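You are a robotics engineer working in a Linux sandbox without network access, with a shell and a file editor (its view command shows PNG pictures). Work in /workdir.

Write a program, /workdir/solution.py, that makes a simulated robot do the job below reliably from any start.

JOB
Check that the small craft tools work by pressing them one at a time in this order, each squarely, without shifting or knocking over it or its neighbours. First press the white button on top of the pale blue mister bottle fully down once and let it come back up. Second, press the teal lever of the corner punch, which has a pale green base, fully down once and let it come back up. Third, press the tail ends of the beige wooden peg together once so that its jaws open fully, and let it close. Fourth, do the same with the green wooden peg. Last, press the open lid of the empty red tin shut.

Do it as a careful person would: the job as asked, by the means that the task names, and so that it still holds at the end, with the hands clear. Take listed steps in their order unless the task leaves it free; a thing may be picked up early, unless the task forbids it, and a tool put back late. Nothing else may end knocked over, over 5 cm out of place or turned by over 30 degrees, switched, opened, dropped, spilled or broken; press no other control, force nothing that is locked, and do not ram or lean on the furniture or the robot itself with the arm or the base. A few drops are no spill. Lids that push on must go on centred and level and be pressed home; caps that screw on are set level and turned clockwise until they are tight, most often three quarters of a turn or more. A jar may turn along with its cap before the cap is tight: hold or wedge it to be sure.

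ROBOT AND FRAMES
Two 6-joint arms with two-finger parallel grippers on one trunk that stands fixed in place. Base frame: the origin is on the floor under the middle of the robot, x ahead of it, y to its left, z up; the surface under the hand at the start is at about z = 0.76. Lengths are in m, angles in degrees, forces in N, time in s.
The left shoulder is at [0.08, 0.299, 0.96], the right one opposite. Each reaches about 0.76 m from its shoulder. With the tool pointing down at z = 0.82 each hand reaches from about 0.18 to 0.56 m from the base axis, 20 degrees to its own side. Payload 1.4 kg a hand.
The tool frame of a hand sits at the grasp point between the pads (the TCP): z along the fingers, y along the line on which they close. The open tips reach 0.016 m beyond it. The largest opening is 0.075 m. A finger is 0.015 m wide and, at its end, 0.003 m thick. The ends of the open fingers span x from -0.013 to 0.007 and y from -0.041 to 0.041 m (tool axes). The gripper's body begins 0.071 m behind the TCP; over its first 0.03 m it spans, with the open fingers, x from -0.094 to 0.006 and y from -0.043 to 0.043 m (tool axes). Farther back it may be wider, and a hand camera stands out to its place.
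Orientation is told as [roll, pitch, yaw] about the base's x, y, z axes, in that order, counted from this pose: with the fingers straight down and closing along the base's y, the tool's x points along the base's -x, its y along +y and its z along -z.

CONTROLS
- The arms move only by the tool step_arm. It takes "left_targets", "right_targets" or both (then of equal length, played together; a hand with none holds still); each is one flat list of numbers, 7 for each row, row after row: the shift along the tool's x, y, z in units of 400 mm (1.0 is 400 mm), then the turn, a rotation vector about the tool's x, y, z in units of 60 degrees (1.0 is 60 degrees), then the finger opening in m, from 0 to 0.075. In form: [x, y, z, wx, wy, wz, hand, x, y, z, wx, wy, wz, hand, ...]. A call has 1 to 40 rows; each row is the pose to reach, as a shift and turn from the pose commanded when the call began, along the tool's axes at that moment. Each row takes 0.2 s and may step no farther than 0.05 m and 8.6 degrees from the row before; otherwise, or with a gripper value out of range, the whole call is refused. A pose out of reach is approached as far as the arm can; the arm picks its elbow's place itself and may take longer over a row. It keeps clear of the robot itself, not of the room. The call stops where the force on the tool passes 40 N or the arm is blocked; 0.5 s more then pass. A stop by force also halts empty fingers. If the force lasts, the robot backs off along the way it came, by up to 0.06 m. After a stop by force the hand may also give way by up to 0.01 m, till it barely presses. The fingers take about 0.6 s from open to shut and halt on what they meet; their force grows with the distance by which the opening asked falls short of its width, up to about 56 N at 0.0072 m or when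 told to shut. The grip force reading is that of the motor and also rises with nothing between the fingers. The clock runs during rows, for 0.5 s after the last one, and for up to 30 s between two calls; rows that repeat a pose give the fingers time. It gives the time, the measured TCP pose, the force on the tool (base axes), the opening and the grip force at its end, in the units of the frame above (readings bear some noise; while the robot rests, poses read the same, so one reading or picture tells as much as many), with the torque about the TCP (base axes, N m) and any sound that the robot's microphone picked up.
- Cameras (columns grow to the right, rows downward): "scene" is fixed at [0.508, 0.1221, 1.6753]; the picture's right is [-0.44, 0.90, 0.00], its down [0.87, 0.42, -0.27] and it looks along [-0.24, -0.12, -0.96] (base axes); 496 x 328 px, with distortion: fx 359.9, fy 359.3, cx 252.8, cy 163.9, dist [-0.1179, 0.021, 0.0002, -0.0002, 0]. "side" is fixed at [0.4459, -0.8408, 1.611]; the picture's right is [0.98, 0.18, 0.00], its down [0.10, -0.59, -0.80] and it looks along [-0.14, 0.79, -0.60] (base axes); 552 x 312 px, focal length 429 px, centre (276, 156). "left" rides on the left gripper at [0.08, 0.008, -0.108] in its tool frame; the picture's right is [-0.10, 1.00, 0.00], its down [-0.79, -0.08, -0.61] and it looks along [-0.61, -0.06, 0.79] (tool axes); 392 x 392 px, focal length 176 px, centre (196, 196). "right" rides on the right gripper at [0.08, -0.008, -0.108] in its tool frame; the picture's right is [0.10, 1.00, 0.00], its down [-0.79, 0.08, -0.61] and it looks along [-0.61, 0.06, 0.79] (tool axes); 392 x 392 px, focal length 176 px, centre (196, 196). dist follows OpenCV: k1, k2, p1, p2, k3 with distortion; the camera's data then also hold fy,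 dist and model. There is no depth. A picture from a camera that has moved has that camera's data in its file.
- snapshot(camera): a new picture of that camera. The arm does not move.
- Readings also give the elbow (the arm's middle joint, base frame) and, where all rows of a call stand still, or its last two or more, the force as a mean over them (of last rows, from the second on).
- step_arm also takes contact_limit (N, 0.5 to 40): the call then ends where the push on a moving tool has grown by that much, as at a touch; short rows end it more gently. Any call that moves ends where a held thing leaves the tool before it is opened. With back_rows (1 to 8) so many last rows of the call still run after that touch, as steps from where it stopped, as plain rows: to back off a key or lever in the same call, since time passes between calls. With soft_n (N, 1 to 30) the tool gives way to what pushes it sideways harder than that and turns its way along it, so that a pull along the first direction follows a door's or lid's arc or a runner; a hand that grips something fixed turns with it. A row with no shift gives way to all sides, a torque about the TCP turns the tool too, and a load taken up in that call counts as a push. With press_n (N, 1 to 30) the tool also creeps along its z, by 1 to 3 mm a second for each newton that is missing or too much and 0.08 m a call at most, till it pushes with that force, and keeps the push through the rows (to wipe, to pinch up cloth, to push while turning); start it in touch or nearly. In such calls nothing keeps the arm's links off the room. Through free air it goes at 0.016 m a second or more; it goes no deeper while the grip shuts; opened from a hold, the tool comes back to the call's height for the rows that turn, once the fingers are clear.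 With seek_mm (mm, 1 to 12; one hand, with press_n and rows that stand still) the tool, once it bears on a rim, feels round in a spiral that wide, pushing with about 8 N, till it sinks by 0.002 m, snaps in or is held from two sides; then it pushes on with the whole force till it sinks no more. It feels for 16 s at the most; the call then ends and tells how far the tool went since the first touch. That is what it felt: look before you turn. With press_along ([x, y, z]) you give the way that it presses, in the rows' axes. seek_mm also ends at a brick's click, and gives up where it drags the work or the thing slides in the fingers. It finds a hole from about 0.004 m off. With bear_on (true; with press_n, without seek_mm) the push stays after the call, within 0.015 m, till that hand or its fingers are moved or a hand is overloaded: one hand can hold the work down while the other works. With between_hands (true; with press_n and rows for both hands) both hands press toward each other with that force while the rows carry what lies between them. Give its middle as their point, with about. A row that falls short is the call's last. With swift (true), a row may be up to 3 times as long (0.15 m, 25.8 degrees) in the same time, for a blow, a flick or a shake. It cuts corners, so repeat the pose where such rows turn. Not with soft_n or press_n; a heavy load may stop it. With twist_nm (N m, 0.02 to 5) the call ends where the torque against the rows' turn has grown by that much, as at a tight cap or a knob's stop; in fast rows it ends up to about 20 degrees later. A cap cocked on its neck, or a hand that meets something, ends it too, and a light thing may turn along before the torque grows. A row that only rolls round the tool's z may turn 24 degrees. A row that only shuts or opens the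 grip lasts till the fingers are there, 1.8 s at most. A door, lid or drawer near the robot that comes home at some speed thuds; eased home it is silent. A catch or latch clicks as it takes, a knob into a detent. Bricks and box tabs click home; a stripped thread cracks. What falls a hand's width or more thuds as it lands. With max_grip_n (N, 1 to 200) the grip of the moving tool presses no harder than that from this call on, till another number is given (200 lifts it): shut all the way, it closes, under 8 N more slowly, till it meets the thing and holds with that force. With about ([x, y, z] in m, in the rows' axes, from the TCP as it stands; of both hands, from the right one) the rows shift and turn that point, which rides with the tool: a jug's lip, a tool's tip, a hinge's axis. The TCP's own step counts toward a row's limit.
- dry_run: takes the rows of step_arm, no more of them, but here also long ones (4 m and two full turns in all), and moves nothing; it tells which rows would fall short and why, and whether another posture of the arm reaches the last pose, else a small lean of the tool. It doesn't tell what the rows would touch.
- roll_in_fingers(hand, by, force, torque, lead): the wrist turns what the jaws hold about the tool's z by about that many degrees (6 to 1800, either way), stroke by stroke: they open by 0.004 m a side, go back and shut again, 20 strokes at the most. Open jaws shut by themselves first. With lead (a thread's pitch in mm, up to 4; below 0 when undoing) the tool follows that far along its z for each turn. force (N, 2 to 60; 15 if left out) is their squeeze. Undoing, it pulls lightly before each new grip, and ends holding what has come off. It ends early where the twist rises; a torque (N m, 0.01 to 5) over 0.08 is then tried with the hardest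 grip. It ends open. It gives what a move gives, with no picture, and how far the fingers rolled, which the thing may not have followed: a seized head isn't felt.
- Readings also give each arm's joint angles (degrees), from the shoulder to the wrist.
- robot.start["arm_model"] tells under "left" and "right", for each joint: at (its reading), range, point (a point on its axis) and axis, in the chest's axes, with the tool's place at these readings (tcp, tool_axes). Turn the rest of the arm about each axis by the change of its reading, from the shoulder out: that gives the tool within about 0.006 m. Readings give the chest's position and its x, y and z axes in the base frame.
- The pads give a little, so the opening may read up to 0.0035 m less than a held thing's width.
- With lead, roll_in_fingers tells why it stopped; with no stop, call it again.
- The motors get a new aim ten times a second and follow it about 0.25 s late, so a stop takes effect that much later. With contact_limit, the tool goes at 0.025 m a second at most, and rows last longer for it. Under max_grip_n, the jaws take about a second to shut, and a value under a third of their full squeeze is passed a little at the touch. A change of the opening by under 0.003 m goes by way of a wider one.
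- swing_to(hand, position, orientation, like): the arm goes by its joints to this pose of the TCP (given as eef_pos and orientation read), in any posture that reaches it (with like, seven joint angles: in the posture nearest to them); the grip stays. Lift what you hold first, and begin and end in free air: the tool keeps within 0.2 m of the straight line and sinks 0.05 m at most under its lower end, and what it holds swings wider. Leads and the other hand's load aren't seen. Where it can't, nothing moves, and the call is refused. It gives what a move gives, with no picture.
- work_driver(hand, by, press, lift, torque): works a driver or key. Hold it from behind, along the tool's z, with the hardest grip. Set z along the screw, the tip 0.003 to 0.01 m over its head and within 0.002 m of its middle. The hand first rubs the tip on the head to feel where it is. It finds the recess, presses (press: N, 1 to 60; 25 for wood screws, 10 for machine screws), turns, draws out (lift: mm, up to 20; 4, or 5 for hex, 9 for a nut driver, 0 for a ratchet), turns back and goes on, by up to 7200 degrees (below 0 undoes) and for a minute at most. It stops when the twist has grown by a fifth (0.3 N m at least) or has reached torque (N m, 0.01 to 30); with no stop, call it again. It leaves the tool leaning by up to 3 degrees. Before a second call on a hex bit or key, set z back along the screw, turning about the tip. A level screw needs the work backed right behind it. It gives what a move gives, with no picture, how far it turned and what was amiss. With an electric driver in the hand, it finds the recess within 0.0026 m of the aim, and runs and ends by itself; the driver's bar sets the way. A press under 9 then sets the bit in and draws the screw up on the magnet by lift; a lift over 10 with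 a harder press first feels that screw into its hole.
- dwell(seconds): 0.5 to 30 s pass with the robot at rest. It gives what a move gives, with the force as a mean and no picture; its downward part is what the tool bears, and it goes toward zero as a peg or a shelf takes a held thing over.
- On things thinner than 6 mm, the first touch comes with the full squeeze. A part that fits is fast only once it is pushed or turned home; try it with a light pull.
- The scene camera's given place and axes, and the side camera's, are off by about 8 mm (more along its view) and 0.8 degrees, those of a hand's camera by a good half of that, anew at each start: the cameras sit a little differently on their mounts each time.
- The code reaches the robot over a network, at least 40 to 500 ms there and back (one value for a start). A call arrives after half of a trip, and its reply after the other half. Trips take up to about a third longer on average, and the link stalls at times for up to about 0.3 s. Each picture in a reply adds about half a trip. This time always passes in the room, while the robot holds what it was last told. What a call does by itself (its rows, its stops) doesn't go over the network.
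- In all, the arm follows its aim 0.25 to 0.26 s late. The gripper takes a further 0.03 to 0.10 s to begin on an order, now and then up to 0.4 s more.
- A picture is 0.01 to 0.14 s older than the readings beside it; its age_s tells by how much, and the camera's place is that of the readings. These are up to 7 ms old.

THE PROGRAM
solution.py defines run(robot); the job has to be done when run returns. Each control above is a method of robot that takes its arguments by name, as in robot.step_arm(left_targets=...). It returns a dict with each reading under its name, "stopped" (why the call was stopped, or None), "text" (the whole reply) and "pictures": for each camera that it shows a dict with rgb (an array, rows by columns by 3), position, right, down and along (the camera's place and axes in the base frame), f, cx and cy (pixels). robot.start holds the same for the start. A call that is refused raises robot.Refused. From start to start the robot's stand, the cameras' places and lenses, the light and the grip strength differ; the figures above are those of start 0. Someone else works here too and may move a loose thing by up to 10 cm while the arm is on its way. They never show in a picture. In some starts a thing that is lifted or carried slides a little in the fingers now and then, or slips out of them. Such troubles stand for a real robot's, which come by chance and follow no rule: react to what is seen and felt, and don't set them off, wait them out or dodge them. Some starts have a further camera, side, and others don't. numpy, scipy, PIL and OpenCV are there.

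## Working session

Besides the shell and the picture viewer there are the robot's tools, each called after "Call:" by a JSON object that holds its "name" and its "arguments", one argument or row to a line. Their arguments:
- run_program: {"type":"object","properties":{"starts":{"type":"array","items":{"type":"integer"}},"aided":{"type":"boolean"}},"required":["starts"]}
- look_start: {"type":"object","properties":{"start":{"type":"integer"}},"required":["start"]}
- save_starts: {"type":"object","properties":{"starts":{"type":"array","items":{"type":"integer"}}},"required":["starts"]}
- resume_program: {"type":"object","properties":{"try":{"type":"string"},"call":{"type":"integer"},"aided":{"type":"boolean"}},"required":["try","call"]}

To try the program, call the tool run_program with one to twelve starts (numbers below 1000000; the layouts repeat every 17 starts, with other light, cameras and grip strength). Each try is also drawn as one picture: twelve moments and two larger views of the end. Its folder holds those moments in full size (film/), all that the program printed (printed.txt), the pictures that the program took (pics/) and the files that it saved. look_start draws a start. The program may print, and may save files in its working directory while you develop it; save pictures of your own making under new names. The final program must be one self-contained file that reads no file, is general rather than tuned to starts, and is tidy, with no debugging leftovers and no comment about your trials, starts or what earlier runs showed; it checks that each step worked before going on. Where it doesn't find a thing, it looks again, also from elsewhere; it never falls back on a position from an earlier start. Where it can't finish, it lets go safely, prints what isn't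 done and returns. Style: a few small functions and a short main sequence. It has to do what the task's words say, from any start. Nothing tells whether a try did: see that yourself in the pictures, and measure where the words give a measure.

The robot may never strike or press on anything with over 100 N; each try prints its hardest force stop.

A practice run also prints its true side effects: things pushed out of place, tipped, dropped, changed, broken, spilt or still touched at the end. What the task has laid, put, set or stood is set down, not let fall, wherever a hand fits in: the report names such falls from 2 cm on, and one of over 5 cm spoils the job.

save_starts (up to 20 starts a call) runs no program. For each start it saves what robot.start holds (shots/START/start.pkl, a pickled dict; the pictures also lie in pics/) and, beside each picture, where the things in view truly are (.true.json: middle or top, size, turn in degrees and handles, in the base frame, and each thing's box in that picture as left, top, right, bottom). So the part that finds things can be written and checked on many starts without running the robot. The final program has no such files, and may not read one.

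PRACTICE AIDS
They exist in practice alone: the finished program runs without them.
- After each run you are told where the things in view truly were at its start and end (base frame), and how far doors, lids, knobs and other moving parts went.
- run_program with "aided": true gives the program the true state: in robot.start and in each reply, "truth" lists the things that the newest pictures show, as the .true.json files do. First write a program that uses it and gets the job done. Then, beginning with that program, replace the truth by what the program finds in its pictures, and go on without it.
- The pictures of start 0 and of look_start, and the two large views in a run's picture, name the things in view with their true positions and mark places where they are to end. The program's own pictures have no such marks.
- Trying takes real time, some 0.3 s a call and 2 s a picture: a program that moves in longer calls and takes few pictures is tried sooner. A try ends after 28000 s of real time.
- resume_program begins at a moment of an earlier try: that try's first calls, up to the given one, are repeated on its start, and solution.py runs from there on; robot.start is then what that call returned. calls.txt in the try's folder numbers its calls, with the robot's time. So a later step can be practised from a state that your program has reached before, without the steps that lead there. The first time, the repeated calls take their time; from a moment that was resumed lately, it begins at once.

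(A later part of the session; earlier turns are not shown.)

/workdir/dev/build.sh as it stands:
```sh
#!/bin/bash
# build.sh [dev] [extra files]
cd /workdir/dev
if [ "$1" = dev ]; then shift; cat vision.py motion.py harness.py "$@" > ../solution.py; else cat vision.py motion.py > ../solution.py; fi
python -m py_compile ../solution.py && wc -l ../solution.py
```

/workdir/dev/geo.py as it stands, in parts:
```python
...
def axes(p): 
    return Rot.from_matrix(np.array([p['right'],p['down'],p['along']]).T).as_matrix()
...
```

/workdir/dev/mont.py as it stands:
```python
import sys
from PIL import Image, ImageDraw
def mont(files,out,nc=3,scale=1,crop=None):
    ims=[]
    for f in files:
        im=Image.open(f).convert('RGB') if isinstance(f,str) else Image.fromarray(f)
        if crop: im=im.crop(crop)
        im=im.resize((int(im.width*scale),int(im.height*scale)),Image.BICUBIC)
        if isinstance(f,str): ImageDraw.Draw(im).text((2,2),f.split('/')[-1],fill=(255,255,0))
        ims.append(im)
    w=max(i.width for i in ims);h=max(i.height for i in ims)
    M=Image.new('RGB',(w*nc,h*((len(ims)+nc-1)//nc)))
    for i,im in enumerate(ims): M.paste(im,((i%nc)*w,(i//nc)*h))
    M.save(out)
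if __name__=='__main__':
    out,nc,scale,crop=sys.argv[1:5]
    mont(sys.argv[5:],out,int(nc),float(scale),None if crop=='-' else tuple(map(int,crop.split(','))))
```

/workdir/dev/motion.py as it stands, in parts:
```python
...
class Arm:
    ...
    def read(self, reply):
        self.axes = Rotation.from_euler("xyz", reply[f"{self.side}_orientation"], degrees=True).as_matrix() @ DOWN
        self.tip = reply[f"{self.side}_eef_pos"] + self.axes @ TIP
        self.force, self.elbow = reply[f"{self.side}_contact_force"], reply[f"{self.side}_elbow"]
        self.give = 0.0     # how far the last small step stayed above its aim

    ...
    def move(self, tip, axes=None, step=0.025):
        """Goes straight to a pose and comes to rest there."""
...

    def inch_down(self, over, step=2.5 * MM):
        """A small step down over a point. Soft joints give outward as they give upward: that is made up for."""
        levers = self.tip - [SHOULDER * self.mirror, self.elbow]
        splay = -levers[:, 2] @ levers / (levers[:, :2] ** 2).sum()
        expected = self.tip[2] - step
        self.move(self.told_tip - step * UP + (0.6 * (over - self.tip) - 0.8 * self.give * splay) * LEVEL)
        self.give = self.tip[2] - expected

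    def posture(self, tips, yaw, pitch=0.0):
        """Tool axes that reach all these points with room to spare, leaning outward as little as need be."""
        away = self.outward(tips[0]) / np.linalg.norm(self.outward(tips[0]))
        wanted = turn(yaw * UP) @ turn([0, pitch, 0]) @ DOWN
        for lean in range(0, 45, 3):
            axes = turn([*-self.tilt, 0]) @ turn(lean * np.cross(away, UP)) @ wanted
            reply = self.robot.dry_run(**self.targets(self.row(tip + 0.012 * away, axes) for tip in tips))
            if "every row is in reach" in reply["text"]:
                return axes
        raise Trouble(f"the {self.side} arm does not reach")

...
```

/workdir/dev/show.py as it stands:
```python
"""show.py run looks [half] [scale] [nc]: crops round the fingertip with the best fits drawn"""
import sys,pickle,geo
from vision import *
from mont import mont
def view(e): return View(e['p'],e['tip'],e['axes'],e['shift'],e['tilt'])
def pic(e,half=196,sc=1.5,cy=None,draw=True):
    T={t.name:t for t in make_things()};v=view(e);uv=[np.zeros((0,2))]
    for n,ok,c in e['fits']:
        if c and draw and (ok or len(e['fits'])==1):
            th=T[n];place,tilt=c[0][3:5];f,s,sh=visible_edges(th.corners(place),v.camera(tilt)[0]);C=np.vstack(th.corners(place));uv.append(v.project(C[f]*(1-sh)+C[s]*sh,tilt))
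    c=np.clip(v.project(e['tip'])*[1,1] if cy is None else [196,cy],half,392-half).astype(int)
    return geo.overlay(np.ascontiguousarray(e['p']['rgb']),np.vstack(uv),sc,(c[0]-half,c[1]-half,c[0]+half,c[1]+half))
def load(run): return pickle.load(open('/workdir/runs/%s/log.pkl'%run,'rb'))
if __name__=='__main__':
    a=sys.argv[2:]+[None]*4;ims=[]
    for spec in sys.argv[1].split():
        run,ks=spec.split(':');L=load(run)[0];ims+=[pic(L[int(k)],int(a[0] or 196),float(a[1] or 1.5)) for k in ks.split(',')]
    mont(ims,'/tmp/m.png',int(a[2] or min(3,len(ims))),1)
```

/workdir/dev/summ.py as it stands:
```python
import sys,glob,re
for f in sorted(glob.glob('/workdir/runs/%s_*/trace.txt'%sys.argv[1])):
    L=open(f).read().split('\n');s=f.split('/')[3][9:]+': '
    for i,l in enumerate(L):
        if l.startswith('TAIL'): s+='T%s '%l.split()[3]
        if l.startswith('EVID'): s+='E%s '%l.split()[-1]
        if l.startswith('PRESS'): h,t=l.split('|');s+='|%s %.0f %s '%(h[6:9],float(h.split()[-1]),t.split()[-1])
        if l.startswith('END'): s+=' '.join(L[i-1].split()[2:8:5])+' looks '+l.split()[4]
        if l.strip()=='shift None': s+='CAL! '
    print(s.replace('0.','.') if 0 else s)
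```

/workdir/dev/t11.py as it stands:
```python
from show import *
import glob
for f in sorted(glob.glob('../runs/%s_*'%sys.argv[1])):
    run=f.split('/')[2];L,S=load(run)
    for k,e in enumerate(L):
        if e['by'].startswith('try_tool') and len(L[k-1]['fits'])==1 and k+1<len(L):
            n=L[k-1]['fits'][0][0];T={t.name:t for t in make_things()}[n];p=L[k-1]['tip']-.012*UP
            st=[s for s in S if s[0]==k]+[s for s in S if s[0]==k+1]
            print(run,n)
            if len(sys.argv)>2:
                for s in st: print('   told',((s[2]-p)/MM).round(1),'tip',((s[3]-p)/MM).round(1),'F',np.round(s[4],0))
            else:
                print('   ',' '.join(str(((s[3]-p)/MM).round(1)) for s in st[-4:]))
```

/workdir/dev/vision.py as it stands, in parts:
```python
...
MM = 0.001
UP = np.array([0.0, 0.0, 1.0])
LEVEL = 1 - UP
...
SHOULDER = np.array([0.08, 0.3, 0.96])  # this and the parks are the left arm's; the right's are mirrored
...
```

```bash
cd /workdir/dev; python summ.py 025; python t11.py 025 v | awk '/green/{p=1;print;next} /^025/{p=0} p'; grep -n "^look" ../runs/025_start5002/trace.txt | sed -n 12,28p
```

```text
5002: |mis 7 -7.5/16 E0.45 E-0.15 |pun 9 -10.2/15 E0.36 E-0.50 T-0.17 |bei 7 -5.7/13 E0.28 E-0.20 T-0.23 |gre 6 -6.5/12 E0.26 E-0.19 |tin 1 1.6/12 0.55=0.88*0.62 a-0 looks 27
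025_start5002 green peg
   told [-1.3 -2.1  7.2] tip [ 0.2 -0.3 12.2] F [-4.  4.  0.]
   told [-2.3 -1.5  4.7] tip [ 0.8 -0.7 11.8] F [-3.  3.  1.]
   told [-3.5 -1.   2.2] tip [-0.4  0.   8.2] F [1. 0. 1.]
   told [-2.9 -1.7 -0.3] tip [-0.5 -0.2  7.1] F [-2.  2.  1.]
   told [-3.1 -1.6 -2.8] tip [ 0.3 -1.   4.7] F [-1.  2.  1.]
   told [-3.3 -1.4 -5.3] tip [ 0.3 -1.   1.7] F [-1.  2.  2.]
   told [-3.3 -1.4 -7.8] tip [ 0.1 -0.9  0.6] F [-1.  1.  2.]
   told [ -3.9  -0.9 -10.3] tip [-0.5 -0.9 -0.3] F [ 4. -3.  4.]
   told [ -4.5  -0.4 -12.8] tip [-0.8 -1.2 -1.7] F [ 4. -2.  4.]
   told [ -4.7   0.1 -15.3] tip [-0.5 -1.2 -2.6] F [ 4. -3.  4.]
   told [ -5.3   0.8 -17.8] tip [-1.1 -1.4 -4.1] F [ 4. -4.  6.]
   told [ -5.2   1.4 -20.3] tip [-1.  -1.8 -4.9] F [ 4. -2.  5.]
   told [ -5.5   2.4 -22.8] tip [-1.5 -1.8 -5.9] F [ 4. -3.  5.]
   told [ -5.5   3.5 -25.3] tip [-0.7 -1.3 -6. ] F [-0.  0.  6.]
   told [ -6.2   4.4 -27.8] tip [-0.8 -1.2 -6. ] F [ 4. -3.  8.]
   told [ -7.    5.4 -30.3] tip [-1.  -1.6 -6.2] F [ 4. -3.  7.]
   told [ -7.5   6.5 -32.8] tip [-1.1 -1.7 -6.4] F [ 4. -2.  8.]
   told [ -8.    7.7 -35.3] tip [-1.1 -1.7 -6.9] F [ 3. -3.  9.]
   told [ -8.3   8.8 -37.8] tip [-1.  -2.  -7.1] F [ 0. -0. 10.]
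   told [ -8.9  10.2 -40.3] tip [-1.  -2.2 -7.2] F [ 3. -2. 10.]
   told [ -9.5  11.7 -42.8] tip [-0.8 -2.4 -7.2] F [ 3. -2. 11.]
   told [-10.2  13.5 -45.3] tip [-0.8 -2.6 -7.5] F [ 2. -2. 12.]
   told [-0.  -0.7 -4. ] tip [ 0.7 -3.6  0.9] F [-5.  4.  0.]
   told [-0.  -0.7  5. ] tip [-1.1 -1.6  4.9] F [-4.  2. -0.]
   told [-0.  -0.7 29. ] tip [-3.9  1.1 18.6] F [ 2. -1. -2.]
39:look 11 try_tool<run right [ 0.3798 -0.0933  0.7928] ori [ 4.1 -5.2 -0. ] tilt [-2.3  2.6]
41:look 12 try_tool<run right [ 0.3762 -0.0937  0.8256] ori [ 2.1 -1.5  0.2] tilt [-2.3  2.6]
43:look 13 survey<find left [0.2613 0.0324 0.9409] ori [-0.5 -9.7  1. ] tilt [0. 0.]
49:look 14 look_closely<line_up left [0.3251 0.027  0.7951] ori [ 4.3  2.3 -4.6] tilt [-4.7 -2.5]
52:look 15 look_closely<line_up left [0.321  0.0113 0.7839] ori [ 4.5  2.3 -4.3] tilt [-4.7 -2.5]
54:look 16 look_closely<line_up left [0.3217 0.0096 0.7821] ori [ 4.6  2.4 -4.2] tilt [-4.7 -2.5]
58:look 17 try_tool<run left [0.3219 0.0081 0.7657] ori [ 1.4  2.2 -4. ] tilt [-4.7 -2.5]
60:look 18 try_tool<run left [0.3187 0.0131 0.7949] ori [ 4.8  4.  -4.1] tilt [-4.7 -2.5]
62:look 19 survey<find left [0.3711 0.0352 0.9424] ori [ 4.5 -7.3 -0.6] tilt [-4.7 -2.5]
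68:look 20 look_closely<line_up left [0.4353 0.0246 0.7985] ori [ 2.8  0.6 -4.1] tilt [-4.6 -3.6]
71:look 21 look_closely<line_up left [0.4336 0.0054 0.7829] ori [ 0.9 -1.2 -4.2] tilt [-4.6 -3.6]
75:look 22 try_tool<run left [0.4328 0.0028 0.7633] ori [-2.5 -3.3 -3.8] tilt [-4.6 -3.6]
77:look 23 try_tool<run left [0.4297 0.0064 0.7894] ori [ 1.   0.6 -4.1] tilt [-4.6 -3.6]
79:look 24 survey<find left [0.3942 0.1619 0.9381] ori [ 4.6 -6.1 -0.7] tilt [-4.6 -3.6]
85:look 25 look_closely<tip_lid_over left [0.4479 0.1493 0.9455] ori [ 4.4 -6.6 -2.9] tilt [-4.6 -3.7]
89:look 26 look_closely<shut_tin left [0.3678 0.1687 0.8564] ori [ 4.6  4.8 -4.9] tilt [-4.6 -3.7]
```

```bash
cd /workdir/dev; cat > t13.py <<'EOF'
from show import *
import glob
R=[]
for f in sorted(glob.glob('../runs/02[1-4]_*')+glob.glob('../runs/01[5-7]_*')):
    run=f.split('/')[2];L,S=load(run)
    for k,e in enumerate(L):
        if e['by'].startswith('try_tool') and len(L[k-1]['fits'])==1 and k+1<len(L):
            n=L[k-1]['fits'][0][0];st=[s for s in S if s[0]==k]
            if len(st)<8: continue
            told=np.array([s[2] for s in st])/MM;tip=np.array([s[3] for s in st])/MM
            give=np.diff(tip[:,2])+2.5
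            y=np.diff(told,axis=0)[1:,:2]+0.6*tip[1:-1,:2];A=np.c_[np.ones(len(y)),-0.8*give[:-1]]
            c,res=np.linalg.lstsq(A,y,rcond=None)[:2]
            if res.max()>1e-3: continue
            d=tip-told;need=(d[-1,:2]-d[:3,:2].mean(0))/(d[-1,2]-d[:3,2].mean());late=(d[-1,:2]-d[-5,:2])/(d[-1,2]-d[-5,2])
            R.append((n+' '+e['side'],c[1],need,late,e['axes'][:2,0]))
print(len(R))
for n in sorted({r[0] for r in R}):
    a=np.array([r[1:] for r in R if r[0]==n]);print(n,len(a),'model',a[:,0].mean(0).round(2),'need',a[:,1].mean(0).round(2),a[:,1].std(0).round(2),'late',a[:,2].mean(0).round(2),'toolx',a[:,3].mean(0).round(2))
a=np.array([r[1:] for r in R])
for j in (1,2):
    A=np.c_[a[:,0].ravel(),a[:,3].ravel()];c=np.linalg.lstsq(A,a[:,j].ravel(),rcond=None)[0];print(c.round(2),'rms',(A@c-a[:,j].ravel()).std().round(3),'now',np.sqrt(((0.8*a[:,0]-a[:,j])**2).mean()).round(3))
EOF
python t13.py
```

```text
1
beige peg left 1 model [ 0.75 -0.69] need [ 0.1  -0.35] [0. 0.] late [ 0.37 -0.61] toolx [-1.    0.01]
[0.51 0.29] rms 0.0 now 0.383
[0.89 0.3 ] rms 0.0 now 0.168
```

```bash
cd /workdir/dev; sed -i 's/res.max()>1e-3/res.max()>0.3/' t13.py; python t13.py
```

```text
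97
beige peg left 25 model [ 0.6  -0.67] need [ 0.19 -0.65] [0.1  0.13] late [ 0.19 -0.73] toolx [-1.    0.01]
green peg left 24 model [ 0.53 -0.4 ] need [ 0.21 -0.46] [0.07 0.09] late [ 0.23 -0.55] toolx [-1.    0.01]
mister right 24 model [0.52 0.16] need [0.37 0.12] [0.08 0.06] late [0.33 0.14] toolx [-1.  0.]
punch left 6 model [ 0.43 -0.45] need [ 0.41 -0.48] [0.17 0.15] late [ 0.36 -0.5 ] toolx [-1.   -0.01]
punch right 18 model [0.57 0.46] need [0.43 0.34] [0.17 0.11] late [0.43 0.38] toolx [-1.  0.]
[0.94 0.21] rms 0.14 now 0.179
[1.07 0.29] rms 0.133 now 0.193
```

```bash
cd /workdir/dev; python - <<'EOF'
m=open('motion.py').read()
old=m[m.index('    def inch_down('):m.index('    def posture(')]
new='''    def inch_down(self, over, step=2.5 * MM):
        """A small step down over a point.

        As the soft joints give upward, the arm also gives outward and the wrist along its x: that is made up for.
        """
        levers = self.tip - [SHOULDER * self.mirror, self.elbow]
        splay = -levers[:, 2] @ levers / (levers[:, :2] ** 2).sum() + 0.25 * self.axes[:, 0]
        expected = self.tip[2] - step
        self.move(self.told_tip - step * UP + (0.6 * (over - self.tip) - self.give * splay) * LEVEL)
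        self.give = self.tip[2] - expected

'''
m=m.replace(old,new)
open('motion.py','w').write(m)
EOF
./build.sh dev
```

```text
711 ../solution.py
```

Call:
{"name": "run_program", "arguments": {
  "starts": [5002]
}}

```text
start 5002: the program ran to its end; ended at 275 s after 229 calls; force stops 0; side effects: none; picture: runs/026_start5002/film.png
truly, at the start (base frame, m): mister button middle [0.4, -0.25, 0.893], slid to -0.0 (shut 0.0, open 0.006); corner punch lever middle [0.404, -0.1, 0.799], turned to -0.0 degrees (shut 0.0, open 11.0); beige clip jaw middle [0.32, 0.025, 0.768], turned to -0.0 degrees (shut 0.0, open 12.0); green clip jaw middle [0.43, 0.025, 0.768], turned to -0.0 degrees (shut 0.0, open 12.0); clip tin lid middle [0.471, 0.15, 0.829], turned to 100.0 degrees (shut 0.0, open 115.0); water mister middle [0.4, -0.25, 0.82], turned -90.0 degrees; clip tin middle [0.42, 0.15, 0.773], turned -90.0 degrees; beige wooden clip middle [0.32, 0.02, 0.762], turned -90.0 degrees; green wooden clip middle [0.43, 0.02, 0.762], turned -90.0 degrees; corner punch middle [0.396, -0.1, 0.781], turned -90.0 degrees; cream card base middle [0.575, -0.605, 0.76], turned -88.0 degrees; white background panel middle [0.615, -0.45, 0.76], turned -92.0 degrees; black card panel middle [0.587, -0.053, 0.765], turned -94.0 degrees; copper spacer panel middle [0.587, -0.055, 0.766], turned -93.0 degrees
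truly, at the end (base frame, m): mister button middle [0.4, -0.25, 0.893], slid to -0.0 (shut 0.0, open 0.006); corner punch lever middle [0.404, -0.1, 0.799], turned to -0.0 degrees (shut 0.0, open 11.0); beige clip jaw middle [0.318, 0.024, 0.768], turned to -0.0 degrees (shut 0.0, open 12.0); green clip jaw middle [0.432, 0.021, 0.768], turned to -0.0 degrees (shut 0.0, open 12.0); clip tin lid middle [0.418, 0.15, 0.788], turned to -0.0 degrees (shut 0.0, open 115.0); water mister middle [0.4, -0.25, 0.82], turned -90.0 degrees; ruler middle [0.515, 0.67, 0.761], turned -89.0 degrees; clip tin middle [0.419, 0.15, 0.773], turned -90.0 degrees; cream card base middle [0.575, -0.605, 0.76], turned -88.0 degrees; white background panel middle [0.615, -0.45, 0.76], turned -92.0 degrees; corner punch middle [0.396, -0.1, 0.781], turned -90.0 degrees
truly, parts that move: mister button slides from 0 (shut) to 6 (open) mm: -0 at the start, -0 to 6 on the way, -0 at the end; corner punch lever turns from 0 (shut) to 11 (open) degrees: -0 at the start, -0 to 11 on the way, -0 at the end; beige clip jaw turns from 0 (shut) to 12 (open) degrees: -0 at the start, -0 to 11.5 on the way, -0 at the end; green clip jaw turns from 0 (shut) to 12 (open) degrees: -0 at the start, -0 to 11.5 on the way, -0 at the end; clip tin lid turns from 0 (shut) to 115 (open) degrees: 100 at the start, -0 to 100 on the way, -0 at the end
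```

```bash
cd /workdir/dev; python summ.py 026; python t11.py 026 v | awk '/green/{p=1;print;next} /^026/{p=0} p'; grep -n "^look" ../runs/026_start5002/trace.txt | tail -8 | cut -c1-60
```

```text
5002: |mis 7 -7.6/17 E0.40 E-0.47 |pun 9 -10.0/16 E0.38 E-0.42 T-0.19 |bei 2 -6.7/12 E0.18 E-0.19 T0.20 |gre 9 -7.3/13 E0.26 E-0.32 |tin 1 1.9/13 0.57=0.92*0.62 a0 looks 26
026_start5002 green peg
   told [-3.2 -1.7  4.4] tip [ 0.1 -1.4 11. ] F [0. 0. 2.]
   told [-3.8 -1.   1.9] tip [-0.8 -0.6  7.7] F [ 0. -1.  1.]
   told [-3.6 -1.4 -0.6] tip [-0.4 -1.2  6.6] F [-0.  0.  1.]
   told [-4.  -0.7 -3.1] tip [-1.2 -0.4  3.7] F [-0.  0.  2.]
   told [-3.5 -1.2 -5.6] tip [-2.   0.1  1.1] F [-3.  2.  1.]
   told [-2.7 -1.8 -8.1] tip [-2.4  0.  -2.1] F [-5.  4.  2.]
   told [ -1.5  -2.6 -10.6] tip [-1.3 -0.8 -2. ] F [-5.  5.  2.]
   told [ -1.6  -1.8 -13.1] tip [-0.9 -1.  -2.2] F [-2.  2.  3.]
   told [ -1.9  -0.9 -15.6] tip [-1.  -1.  -2.7] F [1. 0. 4.]
   told [ -2.   -0.1 -18.1] tip [-0.5 -0.9 -3.7] F [ 1. -2.  5.]
   told [ -2.3   0.5 -20.6] tip [-0.8 -1.3 -6.2] F [ 3. -2.  5.]
   told [ -2.2   0.7 -23.1] tip [-0.5 -1.4 -6.9] F [ 4. -2.  6.]
   told [ -2.6   1.7 -25.6] tip [-0.4 -1.3 -8.4] F [ 1. -2.  6.]
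   told [ -2.9   2.3 -28.1] tip [-0.7 -1.6 -8.8] F [ 4. -3.  7.]
   told [ -3.2   3.5 -30.6] tip [-0.6 -1.9 -8.7] F [ 2. -2.  6.]
   told [ -3.7   5.1 -33.1] tip [-0.7 -2.1 -8.9] F [ 4. -3.  9.]
   told [ -4.1   6.7 -35.6] tip [-0.6 -2.  -9.1] F [ 3. -3.  8.]
   told [ -4.5   8.2 -38.1] tip [-0.6 -2.3 -9.5] F [ 2. -2. 10.]
   told [ -4.9   9.9 -40.6] tip [-0.6 -2.5 -9.7] F [ 3. -3. 10.]
   told [ -5.3  11.7 -43.1] tip [-0.5 -2.6 -9.9] F [ 3. -3. 10.]
   told [ -5.8  13.6 -45.6] tip [ -0.5  -2.5 -10.3] F [ 2. -2. 11.]
   told [ -6.3  15.4 -48.1] tip [ -0.4  -2.6 -10.5] F [ 2. -3. 12.]
   told [ -6.9  17.4 -50.6] tip [ -0.2  -2.8 -10.8] F [ 1. -2. 12.]
   told [ -7.5  19.4 -53.1] tip [ -0.   -2.8 -11.2] F [ 2. -4. 13.]
   told [-0.6 -0.9 -6.9] tip [ 0.6 -1.9 -2. ] F [-5.  5.  0.]
   told [-0.6 -0.9  2.1] tip [-1.7 -0.1  0.3] F [-2.  3. -1.]
   told [-0.6 -0.9 26.1] tip [-4.9  2.2 15. ] F [ 2. -0. -2.]
60:look 18 survey<find left [0.3714 0.0346 0.9425] ori [ 4.4
66:look 19 look_closely<line_up left [0.4348 0.0237 0.7966] 
69:look 20 look_closely<line_up left [0.4338 0.0057 0.7858] 
73:look 21 try_tool<run left [0.4338 0.0029 0.7625] ori [-3.
75:look 22 try_tool<run left [0.4289 0.0079 0.7887] ori [ 1.
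77:look 23 survey<find left [0.3915 0.161  0.9386] ori [ 4.7
83:look 24 look_closely<tip_lid_over left [0.4431 0.1481 0.9
87:look 25 look_closely<shut_tin left [0.3685 0.1693 0.8532]
```

Call:
{"name": "run_program", "arguments": {
  "starts": [4403,5001,4405]
}}

```text
start 4403: the program ran to its end; ended at 274 s after 215 calls; force stops 0; side effects: none; picture: runs/027_start4403/film.png
truly, at the start (base frame, m): mister button middle [0.4, -0.15, 0.893], slid to -0.0 (shut 0.0, open 0.006); corner punch lever middle [0.404, 0.0, 0.799], turned to -0.0 degrees (shut 0.0, open 11.0); beige clip jaw middle [0.32, 0.125, 0.768], turned to -0.0 degrees (shut 0.0, open 12.0); green clip jaw middle [0.43, 0.125, 0.768], turned to -0.0 degrees (shut 0.0, open 12.0); clip tin lid middle [0.471, 0.25, 0.829], turned to 100.0 degrees (shut 0.0, open 115.0); water mister middle [0.4, -0.15, 0.82], turned -90.0 degrees; corner punch middle [0.396, 0.0, 0.781], turned -90.0 degrees; clip tin middle [0.42, 0.25, 0.773], turned -90.0 degrees; beige wooden clip middle [0.32, 0.12, 0.762], turned -90.0 degrees; copper spacer panel middle [0.587, 0.045, 0.766], turned -93.0 degrees; copper art deco frame middle [0.596, -0.054, 0.765], turned -95.0 degrees; black card panel middle [0.587, 0.047, 0.765], turned -94.0 degrees; long copper strip middle [0.624, 0.238, 0.765], turned 100.0 degrees; short copper strip middle [0.63, 0.263, 0.766], turned 68.0 degrees
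truly, at the end (base frame, m): mister button middle [0.4, -0.15, 0.893], slid to -0.0 (shut 0.0, open 0.006); corner punch lever middle [0.404, 0.0, 0.799], turned to -0.0 degrees (shut 0.0, open 11.0); beige clip jaw middle [0.319, 0.123, 0.768], turned to -0.0 degrees (shut 0.0, open 12.0); green clip jaw middle [0.429, 0.123, 0.768], turned to -0.0 degrees (shut 0.0, open 12.0); clip tin lid middle [0.418, 0.25, 0.788], turned to -0.0 degrees (shut 0.0, open 115.0); clip tin middle [0.419, 0.25, 0.773], turned -90.0 degrees; water mister middle [0.4, -0.15, 0.82], turned -90.0 degrees; beige wooden clip middle [0.319, 0.118, 0.762], turned -90.0 degrees; cream card base middle [0.575, -0.505, 0.76], turned -88.0 degrees; green wooden clip middle [0.429, 0.118, 0.762], turned -90.0 degrees; white background panel middle [0.615, -0.35, 0.76], turned -92.0 degrees
truly, parts that move: mister button slides from 0 (shut) to 6 (open) mm: -0 at the start, -0 to 6 on the way, -0 at the end; corner punch lever turns from 0 (shut) to 11 (open) degrees: -0 at the start, -0 to 11 on the way, -0 at the end; beige clip jaw turns from 0 (shut) to 12 (open) degrees: -0 at the start, -0 to 11.5 on the way, -0 at the end; green clip jaw turns from 0 (shut) to 12 (open) degrees: -0 at the start, -0 to 11.5 on the way, -0 at the end; clip tin lid turns from 0 (shut) to 115 (open) degrees: 100 at the start, -0 to 100 on the way, -0 at the end

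start 5001: the program ran to its end; ended at 309 s after 220 calls; force stops 0; side effects: none; picture: runs/027_start5001/film.png
truly, at the start (base frame, m): mister button middle [0.4, -0.15, 0.893], slid to -0.0 (shut 0.0, open 0.006); corner punch lever middle [0.404, 0.0, 0.799], turned to -0.0 degrees (shut 0.0, open 11.0); beige clip jaw middle [0.32, 0.125, 0.768], turned to -0.0 degrees (shut 0.0, open 12.0); green clip jaw middle [0.43, 0.125, 0.768], turned to -0.0 degrees (shut 0.0, open 12.0); clip tin lid middle [0.471, 0.25, 0.829], turned to 100.0 degrees (shut 0.0, open 115.0); clip tin middle [0.42, 0.25, 0.773], turned -90.0 degrees; beige wooden clip middle [0.32, 0.12, 0.762], turned -90.0 degrees; green wooden clip middle [0.43, 0.12, 0.762], turned -90.0 degrees; water mister middle [0.4, -0.15, 0.82], turned -90.0 degrees; corner punch middle [0.396, 0.0, 0.781], turned -90.0 degrees; cream card base middle [0.575, -0.505, 0.76], turned -88.0 degrees; long copper strip middle [0.624, 0.238, 0.765], turned 100.0 degrees; white background panel middle [0.615, -0.35, 0.76], turned -92.0 degrees; black card panel middle [0.587, 0.047, 0.765], turned -94.0 degrees; copper spacer panel middle [0.587, 0.045, 0.766], turned -93.0 degrees
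truly, at the end (base frame, m): mister button middle [0.4, -0.15, 0.893], slid to -0.0 (shut 0.0, open 0.006); corner punch lever middle [0.404, 0.0, 0.799], turned to -0.0 degrees (shut 0.0, open 11.0); beige clip jaw middle [0.318, 0.123, 0.768], turned to -0.0 degrees (shut 0.0, open 12.0); green clip jaw middle [0.428, 0.123, 0.768], turned to -0.0 degrees (shut 0.0, open 12.0); clip tin lid middle [0.419, 0.25, 0.788], turned to -0.0 degrees (shut 0.0, open 115.0); clip tin middle [0.419, 0.25, 0.773], turned -90.0 degrees; water mister middle [0.4, -0.15, 0.82], turned -90.0 degrees; beige wooden clip middle [0.318, 0.118, 0.762], turned -90.0 degrees; cream card base middle [0.575, -0.505, 0.76], turned -88.0 degrees; green wooden clip middle [0.428, 0.118, 0.762], turned -90.0 degrees
truly, parts that move: mister button slides from 0 (shut) to 6 (open) mm: -0 at the start, -0 to 6 on the way, -0 at the end; corner punch lever turns from 0 (shut) to 11 (open) degrees: -0 at the start, -0 to 11 on the way, -0 at the end; beige clip jaw turns from 0 (shut) to 12 (open) degrees: -0 at the start, -0 to 11.5 on the way, -0 at the end; green clip jaw turns from 0 (shut) to 12 (open) degrees: -0 at the start, -0 to 11.5 on the way, -0 at the end; clip tin lid turns from 0 (shut) to 115 (open) degrees: 100 at the start, -0 to 100 on the way, -0 at the end

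start 4405: the program ran to its end; ended at 283 s after 229 calls; force stops 0; side effects: none; picture: runs/027_start4405/film.png
truly, at the start (base frame, m): mister button middle [0.4, -0.2, 0.893], slid to -0.0 (shut 0.0, open 0.006); corner punch lever middle [0.404, -0.05, 0.799], turned to -0.0 degrees (shut 0.0, open 11.0); beige clip jaw middle [0.32, 0.075, 0.768], turned to -0.0 degrees (shut 0.0, open 12.0); green clip jaw middle [0.43, 0.075, 0.768], turned to -0.0 degrees (shut 0.0, open 12.0); clip tin lid middle [0.471, 0.2, 0.829], turned to 100.0 degrees (shut 0.0, open 115.0); clip tin middle [0.42, 0.2, 0.773], turned -90.0 degrees; beige wooden clip middle [0.32, 0.07, 0.762], turned -90.0 degrees; water mister middle [0.4, -0.2, 0.82], turned -90.0 degrees; corner punch middle [0.396, -0.05, 0.781], turned -90.0 degrees; green wooden clip middle [0.43, 0.07, 0.762], turned -90.0 degrees; long copper strip middle [0.624, 0.188, 0.765], turned 100.0 degrees; black card panel middle [0.587, -0.003, 0.765], turned -94.0 degrees; copper spacer panel middle [0.587, -0.005, 0.766], turned -93.0 degrees; copper art deco frame middle [0.596, -0.104, 0.765], turned -95.0 degrees; clear glue cap middle [0.727, 0.111, 0.781], turned -90.0 degrees
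truly, at the end (base frame, m): mister button middle [0.4, -0.2, 0.893], slid to -0.0 (shut 0.0, open 0.006); corner punch lever middle [0.404, -0.05, 0.799], turned to -0.0 degrees (shut 0.0, open 11.0); beige clip jaw middle [0.319, 0.074, 0.768], turned to -0.0 degrees (shut 0.0, open 12.0); green clip jaw middle [0.428, 0.073, 0.768], turned to -0.0 degrees (shut 0.0, open 12.0); clip tin lid middle [0.419, 0.2, 0.788], turned to -0.0 degrees (shut 0.0, open 115.0); water mister middle [0.4, -0.2, 0.82], turned -90.0 degrees; clip tin middle [0.419, 0.2, 0.773], turned -90.0 degrees; cream card base middle [0.575, -0.555, 0.76], turned -88.0 degrees; white background panel middle [0.615, -0.4, 0.76], turned -92.0 degrees; beige wooden clip middle [0.319, 0.069, 0.762], turned -90.0 degrees; ruler middle [0.515, 0.72, 0.761], turned -89.0 degrees; green wooden clip middle [0.428, 0.068, 0.762], turned -90.0 degrees
truly, parts that move: mister button slides from 0 (shut) to 6 (open) mm: -0 at the start, -0 to 6 on the way, -0 at the end; corner punch lever turns from 0 (shut) to 11 (open) degrees: -0 at the start, -0 to 11 on the way, -0 at the end; beige clip jaw turns from 0 (shut) to 12 (open) degrees: -0 at the start, -0 to 11.5 on the way, -0 at the end; green clip jaw turns from 0 (shut) to 12 (open) degrees: -0 at the start, -0 to 11.5 on the way, -0 at the end; clip tin lid turns from 0 (shut) to 115 (open) degrees: 100 at the start, -0 to 100 on the way, -0 at the end
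```

```bash
cd /workdir/dev; python summ.py 027; cp motion.py motion_v6.py; cp vision.py vision_v6.py; ./build.sh; cd ..; awk 'length>120{print FILENAME": "FNR}' solution.py; grep -nE "open\(|pickle|truth|print\(|start [0-9]|trial|TODO|debug|sleep" solution.py; python -m pyflakes solution.py 2>&1 | head; python - <<'EOF'
import ast,re
s=open('/workdir/solution.py').read();t=ast.parse(s)
names=[n.name for n in ast.walk(t) if isinstance(n,(ast.FunctionDef,ast.ClassDef))]+[x.id for n in t.body if isinstance(n,ast.Assign) for x in n.targets if isinstance(x,ast.Name)]+[a.asname or a.name for n in t.body if isinstance(n,(ast.Import,ast.ImportFrom)) for a in n.names]
print('used once only:',[n for n in names if len(re.findall(r'\b%s\b'%n,s))<2])
print('longest:',sorted([(n.end_lineno-n.lineno+1,n.name) for n in ast.walk(t) if isinstance(n,ast.FunctionDef)])[-4:])
EOF
sed -n '/^def push_down/,$p' solution.py
```

```text
4403: |mis 7 -7.7/16 E0.39 E-0.10 |pun 10 -9.8/16 E0.24 E-0.56 T-0.15 |bei 7 -6.6/13 E0.21 E-0.14 T-0.24 |gre 7 -7.1/13 E0.33 E-0.25 |tin 1 -1.1/12 0.57=0.92*0.62 a-2 looks 28
4405: |mis 7 -6.3/17 E0.29 E-0.27 |pun 9 -8.7/16 E0.25 E-0.39 T-0.17 |bei 3 -7.3/14 E0.26 E-0.13 T-0.26 |gre 7 -7.8/12 E0.31 E-0.17 |tin 1 -2.0/12 0.61=0.92*0.66 a-2 looks 30
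5001: |mis 8 -6.9/16 E0.24 E-0.55 |pun 10 -9.9/17 E0.25 E-0.41 T-0.15 |bei 6 -7.0/14 E0.25 E-0.08 T0.23 |gre 6 -6.9/13 E0.33 E-0.20 |tin 1 -1.5/13 0.61=0.93*0.65 a-2 looks 28
669 ../solution.py
653:            print(f"The {arm.side} hand is not parked: {trouble}.")
667:        print(f"Stopped: {trouble}. Not done: {', '.join(thing.name for thing in to_do)}.")
python3.13: No module named pyflakes
used once only: ['run']
longest: [(17, 'visible_edges'), (24, 'line_up'), (28, 'make_things'), (31, 'fit_edges')]
def push_down(arm, thing):
    """Presses straight down on the thing's spot till it stops. Gives how far it sank under load, in mm."""
    aim = spot = thing.target()
    heights, forces, free = [arm.tip[2] / MM], [0], []
    while arm.told_tip[2] > spot[2] - 0.07 and arm.tip[2] > spot[2] - (thing.travel + 8) * MM:
        arm.inch_down(aim)
        if aim is spot and arm.tip[2] < spot[2] + MM:
            aim = arm.tip   # the fingers stay where they have landed, so as not to drag the thing
        if arm.tip[2] > spot[2] + 4 * MM or not free:
            free.append(arm.force[2])
        heights.append(arm.tip[2] / MM)
        forces.append(arm.force[2] - np.median(free))
        if forces[-1] > thing.force + 6 or (forces[-1] > thing.force and np.ptp(heights[-3:]) < 0.7):
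            return heights[np.flatnonzero(np.less(forces, 3))[-1]] - heights[-1]
    return 0.0


def let_go(arm, thing):
    """Takes the load off the thing's spot slowly, then goes straight up."""
    clear = thing.target() + 0.03 * UP
    for height in (-3, 6):
        arm.move(thing.target() + height * MM * UP, step=0.002)
    arm.move(clear, arm.posture([clear], arm.yaw), step=0.005)


def try_tool(arms, thing, things):
    """Presses a button, a lever or a peg's tails once, and checks that it went down and came back."""
    for _ in range(3):
        arm = approach(arms, thing, things)
        sunk = push_down(arm, thing)
        went_down = pressed_evidence(arm.look(), thing) > 0 or sunk > 0.7 * thing.travel
        let_go(arm, thing)
        if went_down:
            break
    else:
        raise Trouble(f"the {thing.name} does not go down")
    plainly_up = pressed_evidence(arm.look(), thing) < -0.05
    if not plainly_up and pressed_evidence(approach(arms, thing, things).look(), thing) > 0.1:
        raise Trouble(f"the {thing.name} did not spring back")


def tip_lid_over(arm, tin):
    """Goes down behind the lid and pushes it round its hinge. False if the tin is no longer where it was."""
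    def behind_lid(angle):
        return tin.at(hinged(MM * (tin.spot + 3 * UP), LID_HINGE, angle))

    arm.go_over(behind_lid(75), tin.place[3])
    if not look_closely(arm, tin):
        return False
    yaw, lid_angle = tin.place[3:]
    path = [behind_lid(angle) for angle in np.linspace(lid_angle + 28, 8, 13)]
    arm.go_over(path[0], yaw)
    axes = arm.posture(path, yaw, pitch=-5)
    for point in path:
        arm.move(point, axes, step=0.008)
    arm.move(path[-1], arm.posture([path[-1], path[-1] - 0.04 * UP], yaw))
    return True


def shut_tin(arms, tin, things):
    """Tips the lid over, presses it home and checks that it stays shut."""
    for _ in range(3):
        arm = find(arms, tin, things)
        if not tip_lid_over(arm, tin):
            continue
        shut = replace(tin, patches=SHUT_TIN_PATCHES, lid_angle=0, place=np.r_[tin.place[:4], 0])
        push_down(arm, shut)
        let_go(arm, shut)
        arm.move(shut.at(np.array([-0.04, 0, 0.1])))
        if look_closely(arm, shut) and shut.place[4] < 5:
            return
    raise Trouble("the lid did not shut")


def clear_hands(arms):
    """Lifts both hands off whatever they touch and parks them beside the work."""
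    for arm in arms:
        try:
            arm.park()
        except (Trouble, arm.robot.Refused) as trouble:
            print(f"The {arm.side} hand is not parked: {trouble}.")


def run(robot):
    arms = [Arm(robot, "right"), Arm(robot, "left")]
    things = make_things()
    to_do = list(things)
    try:
        for arm in arms:
            calibrate(arm)
        for thing in things:
            (shut_tin if thing.name == "tin" else try_tool)(arms, thing, things)
            to_do.remove(thing)
    except (Trouble, robot.Refused) as trouble:
        print(f"Stopped: {trouble}. Not done: {', '.join(thing.name for thing in to_do)}.")
    finally:
        clear_hands(arms)
```

Call:
{"name": "run_program", "arguments": {
  "starts": [7001]
}}

```text
start 7001: the program ran to its end; ended at 272 s after 216 calls; force stops 0; side effects: none; picture: runs/028_start7001/film.png
truly, at the start (base frame, m): mister button middle [0.4, -0.2, 0.893], slid to -0.0 (shut 0.0, open 0.006); corner punch lever middle [0.404, -0.05, 0.799], turned to -0.0 degrees (shut 0.0, open 11.0); beige clip jaw middle [0.32, 0.075, 0.768], turned to -0.0 degrees (shut 0.0, open 12.0); green clip jaw middle [0.43, 0.075, 0.768], turned to -0.0 degrees (shut 0.0, open 12.0); clip tin lid middle [0.471, 0.2, 0.829], turned to 100.0 degrees (shut 0.0, open 115.0); clip tin middle [0.42, 0.2, 0.773], turned -90.0 degrees; water mister middle [0.4, -0.2, 0.82], turned -90.0 degrees; beige wooden clip middle [0.32, 0.07, 0.762], turned -90.0 degrees; corner punch middle [0.396, -0.05, 0.781], turned -90.0 degrees; green wooden clip middle [0.43, 0.07, 0.762], turned -90.0 degrees; long copper strip middle [0.624, 0.188, 0.765], turned 100.0 degrees; short copper strip middle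 [0.63, 0.212, 0.766], turned 68.0 degrees; copper spacer panel middle [0.587, -0.005, 0.766], turned -93.0 degrees; black card panel middle [0.587, -0.003, 0.765], turned -94.0 degrees; copper art deco frame middle [0.596, -0.104, 0.765], turned -95.0 degrees
truly, at the end (base frame, m): mister button middle [0.4, -0.2, 0.893], slid to -0.0 (shut 0.0, open 0.006); corner punch lever middle [0.404, -0.05, 0.799], turned to -0.0 degrees (shut 0.0, open 11.0); beige clip jaw middle [0.32, 0.073, 0.768], turned to -0.0 degrees (shut 0.0, open 12.0); green clip jaw middle [0.43, 0.072, 0.768], turned to -0.0 degrees (shut 0.0, open 12.0); clip tin lid middle [0.419, 0.199, 0.788], turned to -0.0 degrees (shut 0.0, open 115.0); water mister middle [0.4, -0.2, 0.82], turned -90.0 degrees; clip tin middle [0.419, 0.199, 0.773], turned -90.0 degrees; cream card base middle [0.575, -0.555, 0.76], turned -88.0 degrees; white background panel middle [0.615, -0.4, 0.76], turned -92.0 degrees; ruler middle [0.515, 0.72, 0.761], turned -89.0 degrees; beige wooden clip middle [0.32, 0.068, 0.762], turned -90.0 degrees
truly, parts that move: mister button slides from 0 (shut) to 6 (open) mm: -0 at the start, -0 to 6 on the way, -0 at the end; corner punch lever turns from 0 (shut) to 11 (open) degrees: -0 at the start, -0 to 11 on the way, -0 at the end; beige clip jaw turns from 0 (shut) to 12 (open) degrees: -0 at the start, -0 to 11.5 on the way, -0 at the end; green clip jaw turns from 0 (shut) to 12 (open) degrees: -0 at the start, -0 to 11.5 on the way, -0 at the end; clip tin lid turns from 0 (shut) to 115 (open) degrees: 100 at the start, -0 to 100 on the way, -0 at the end
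```

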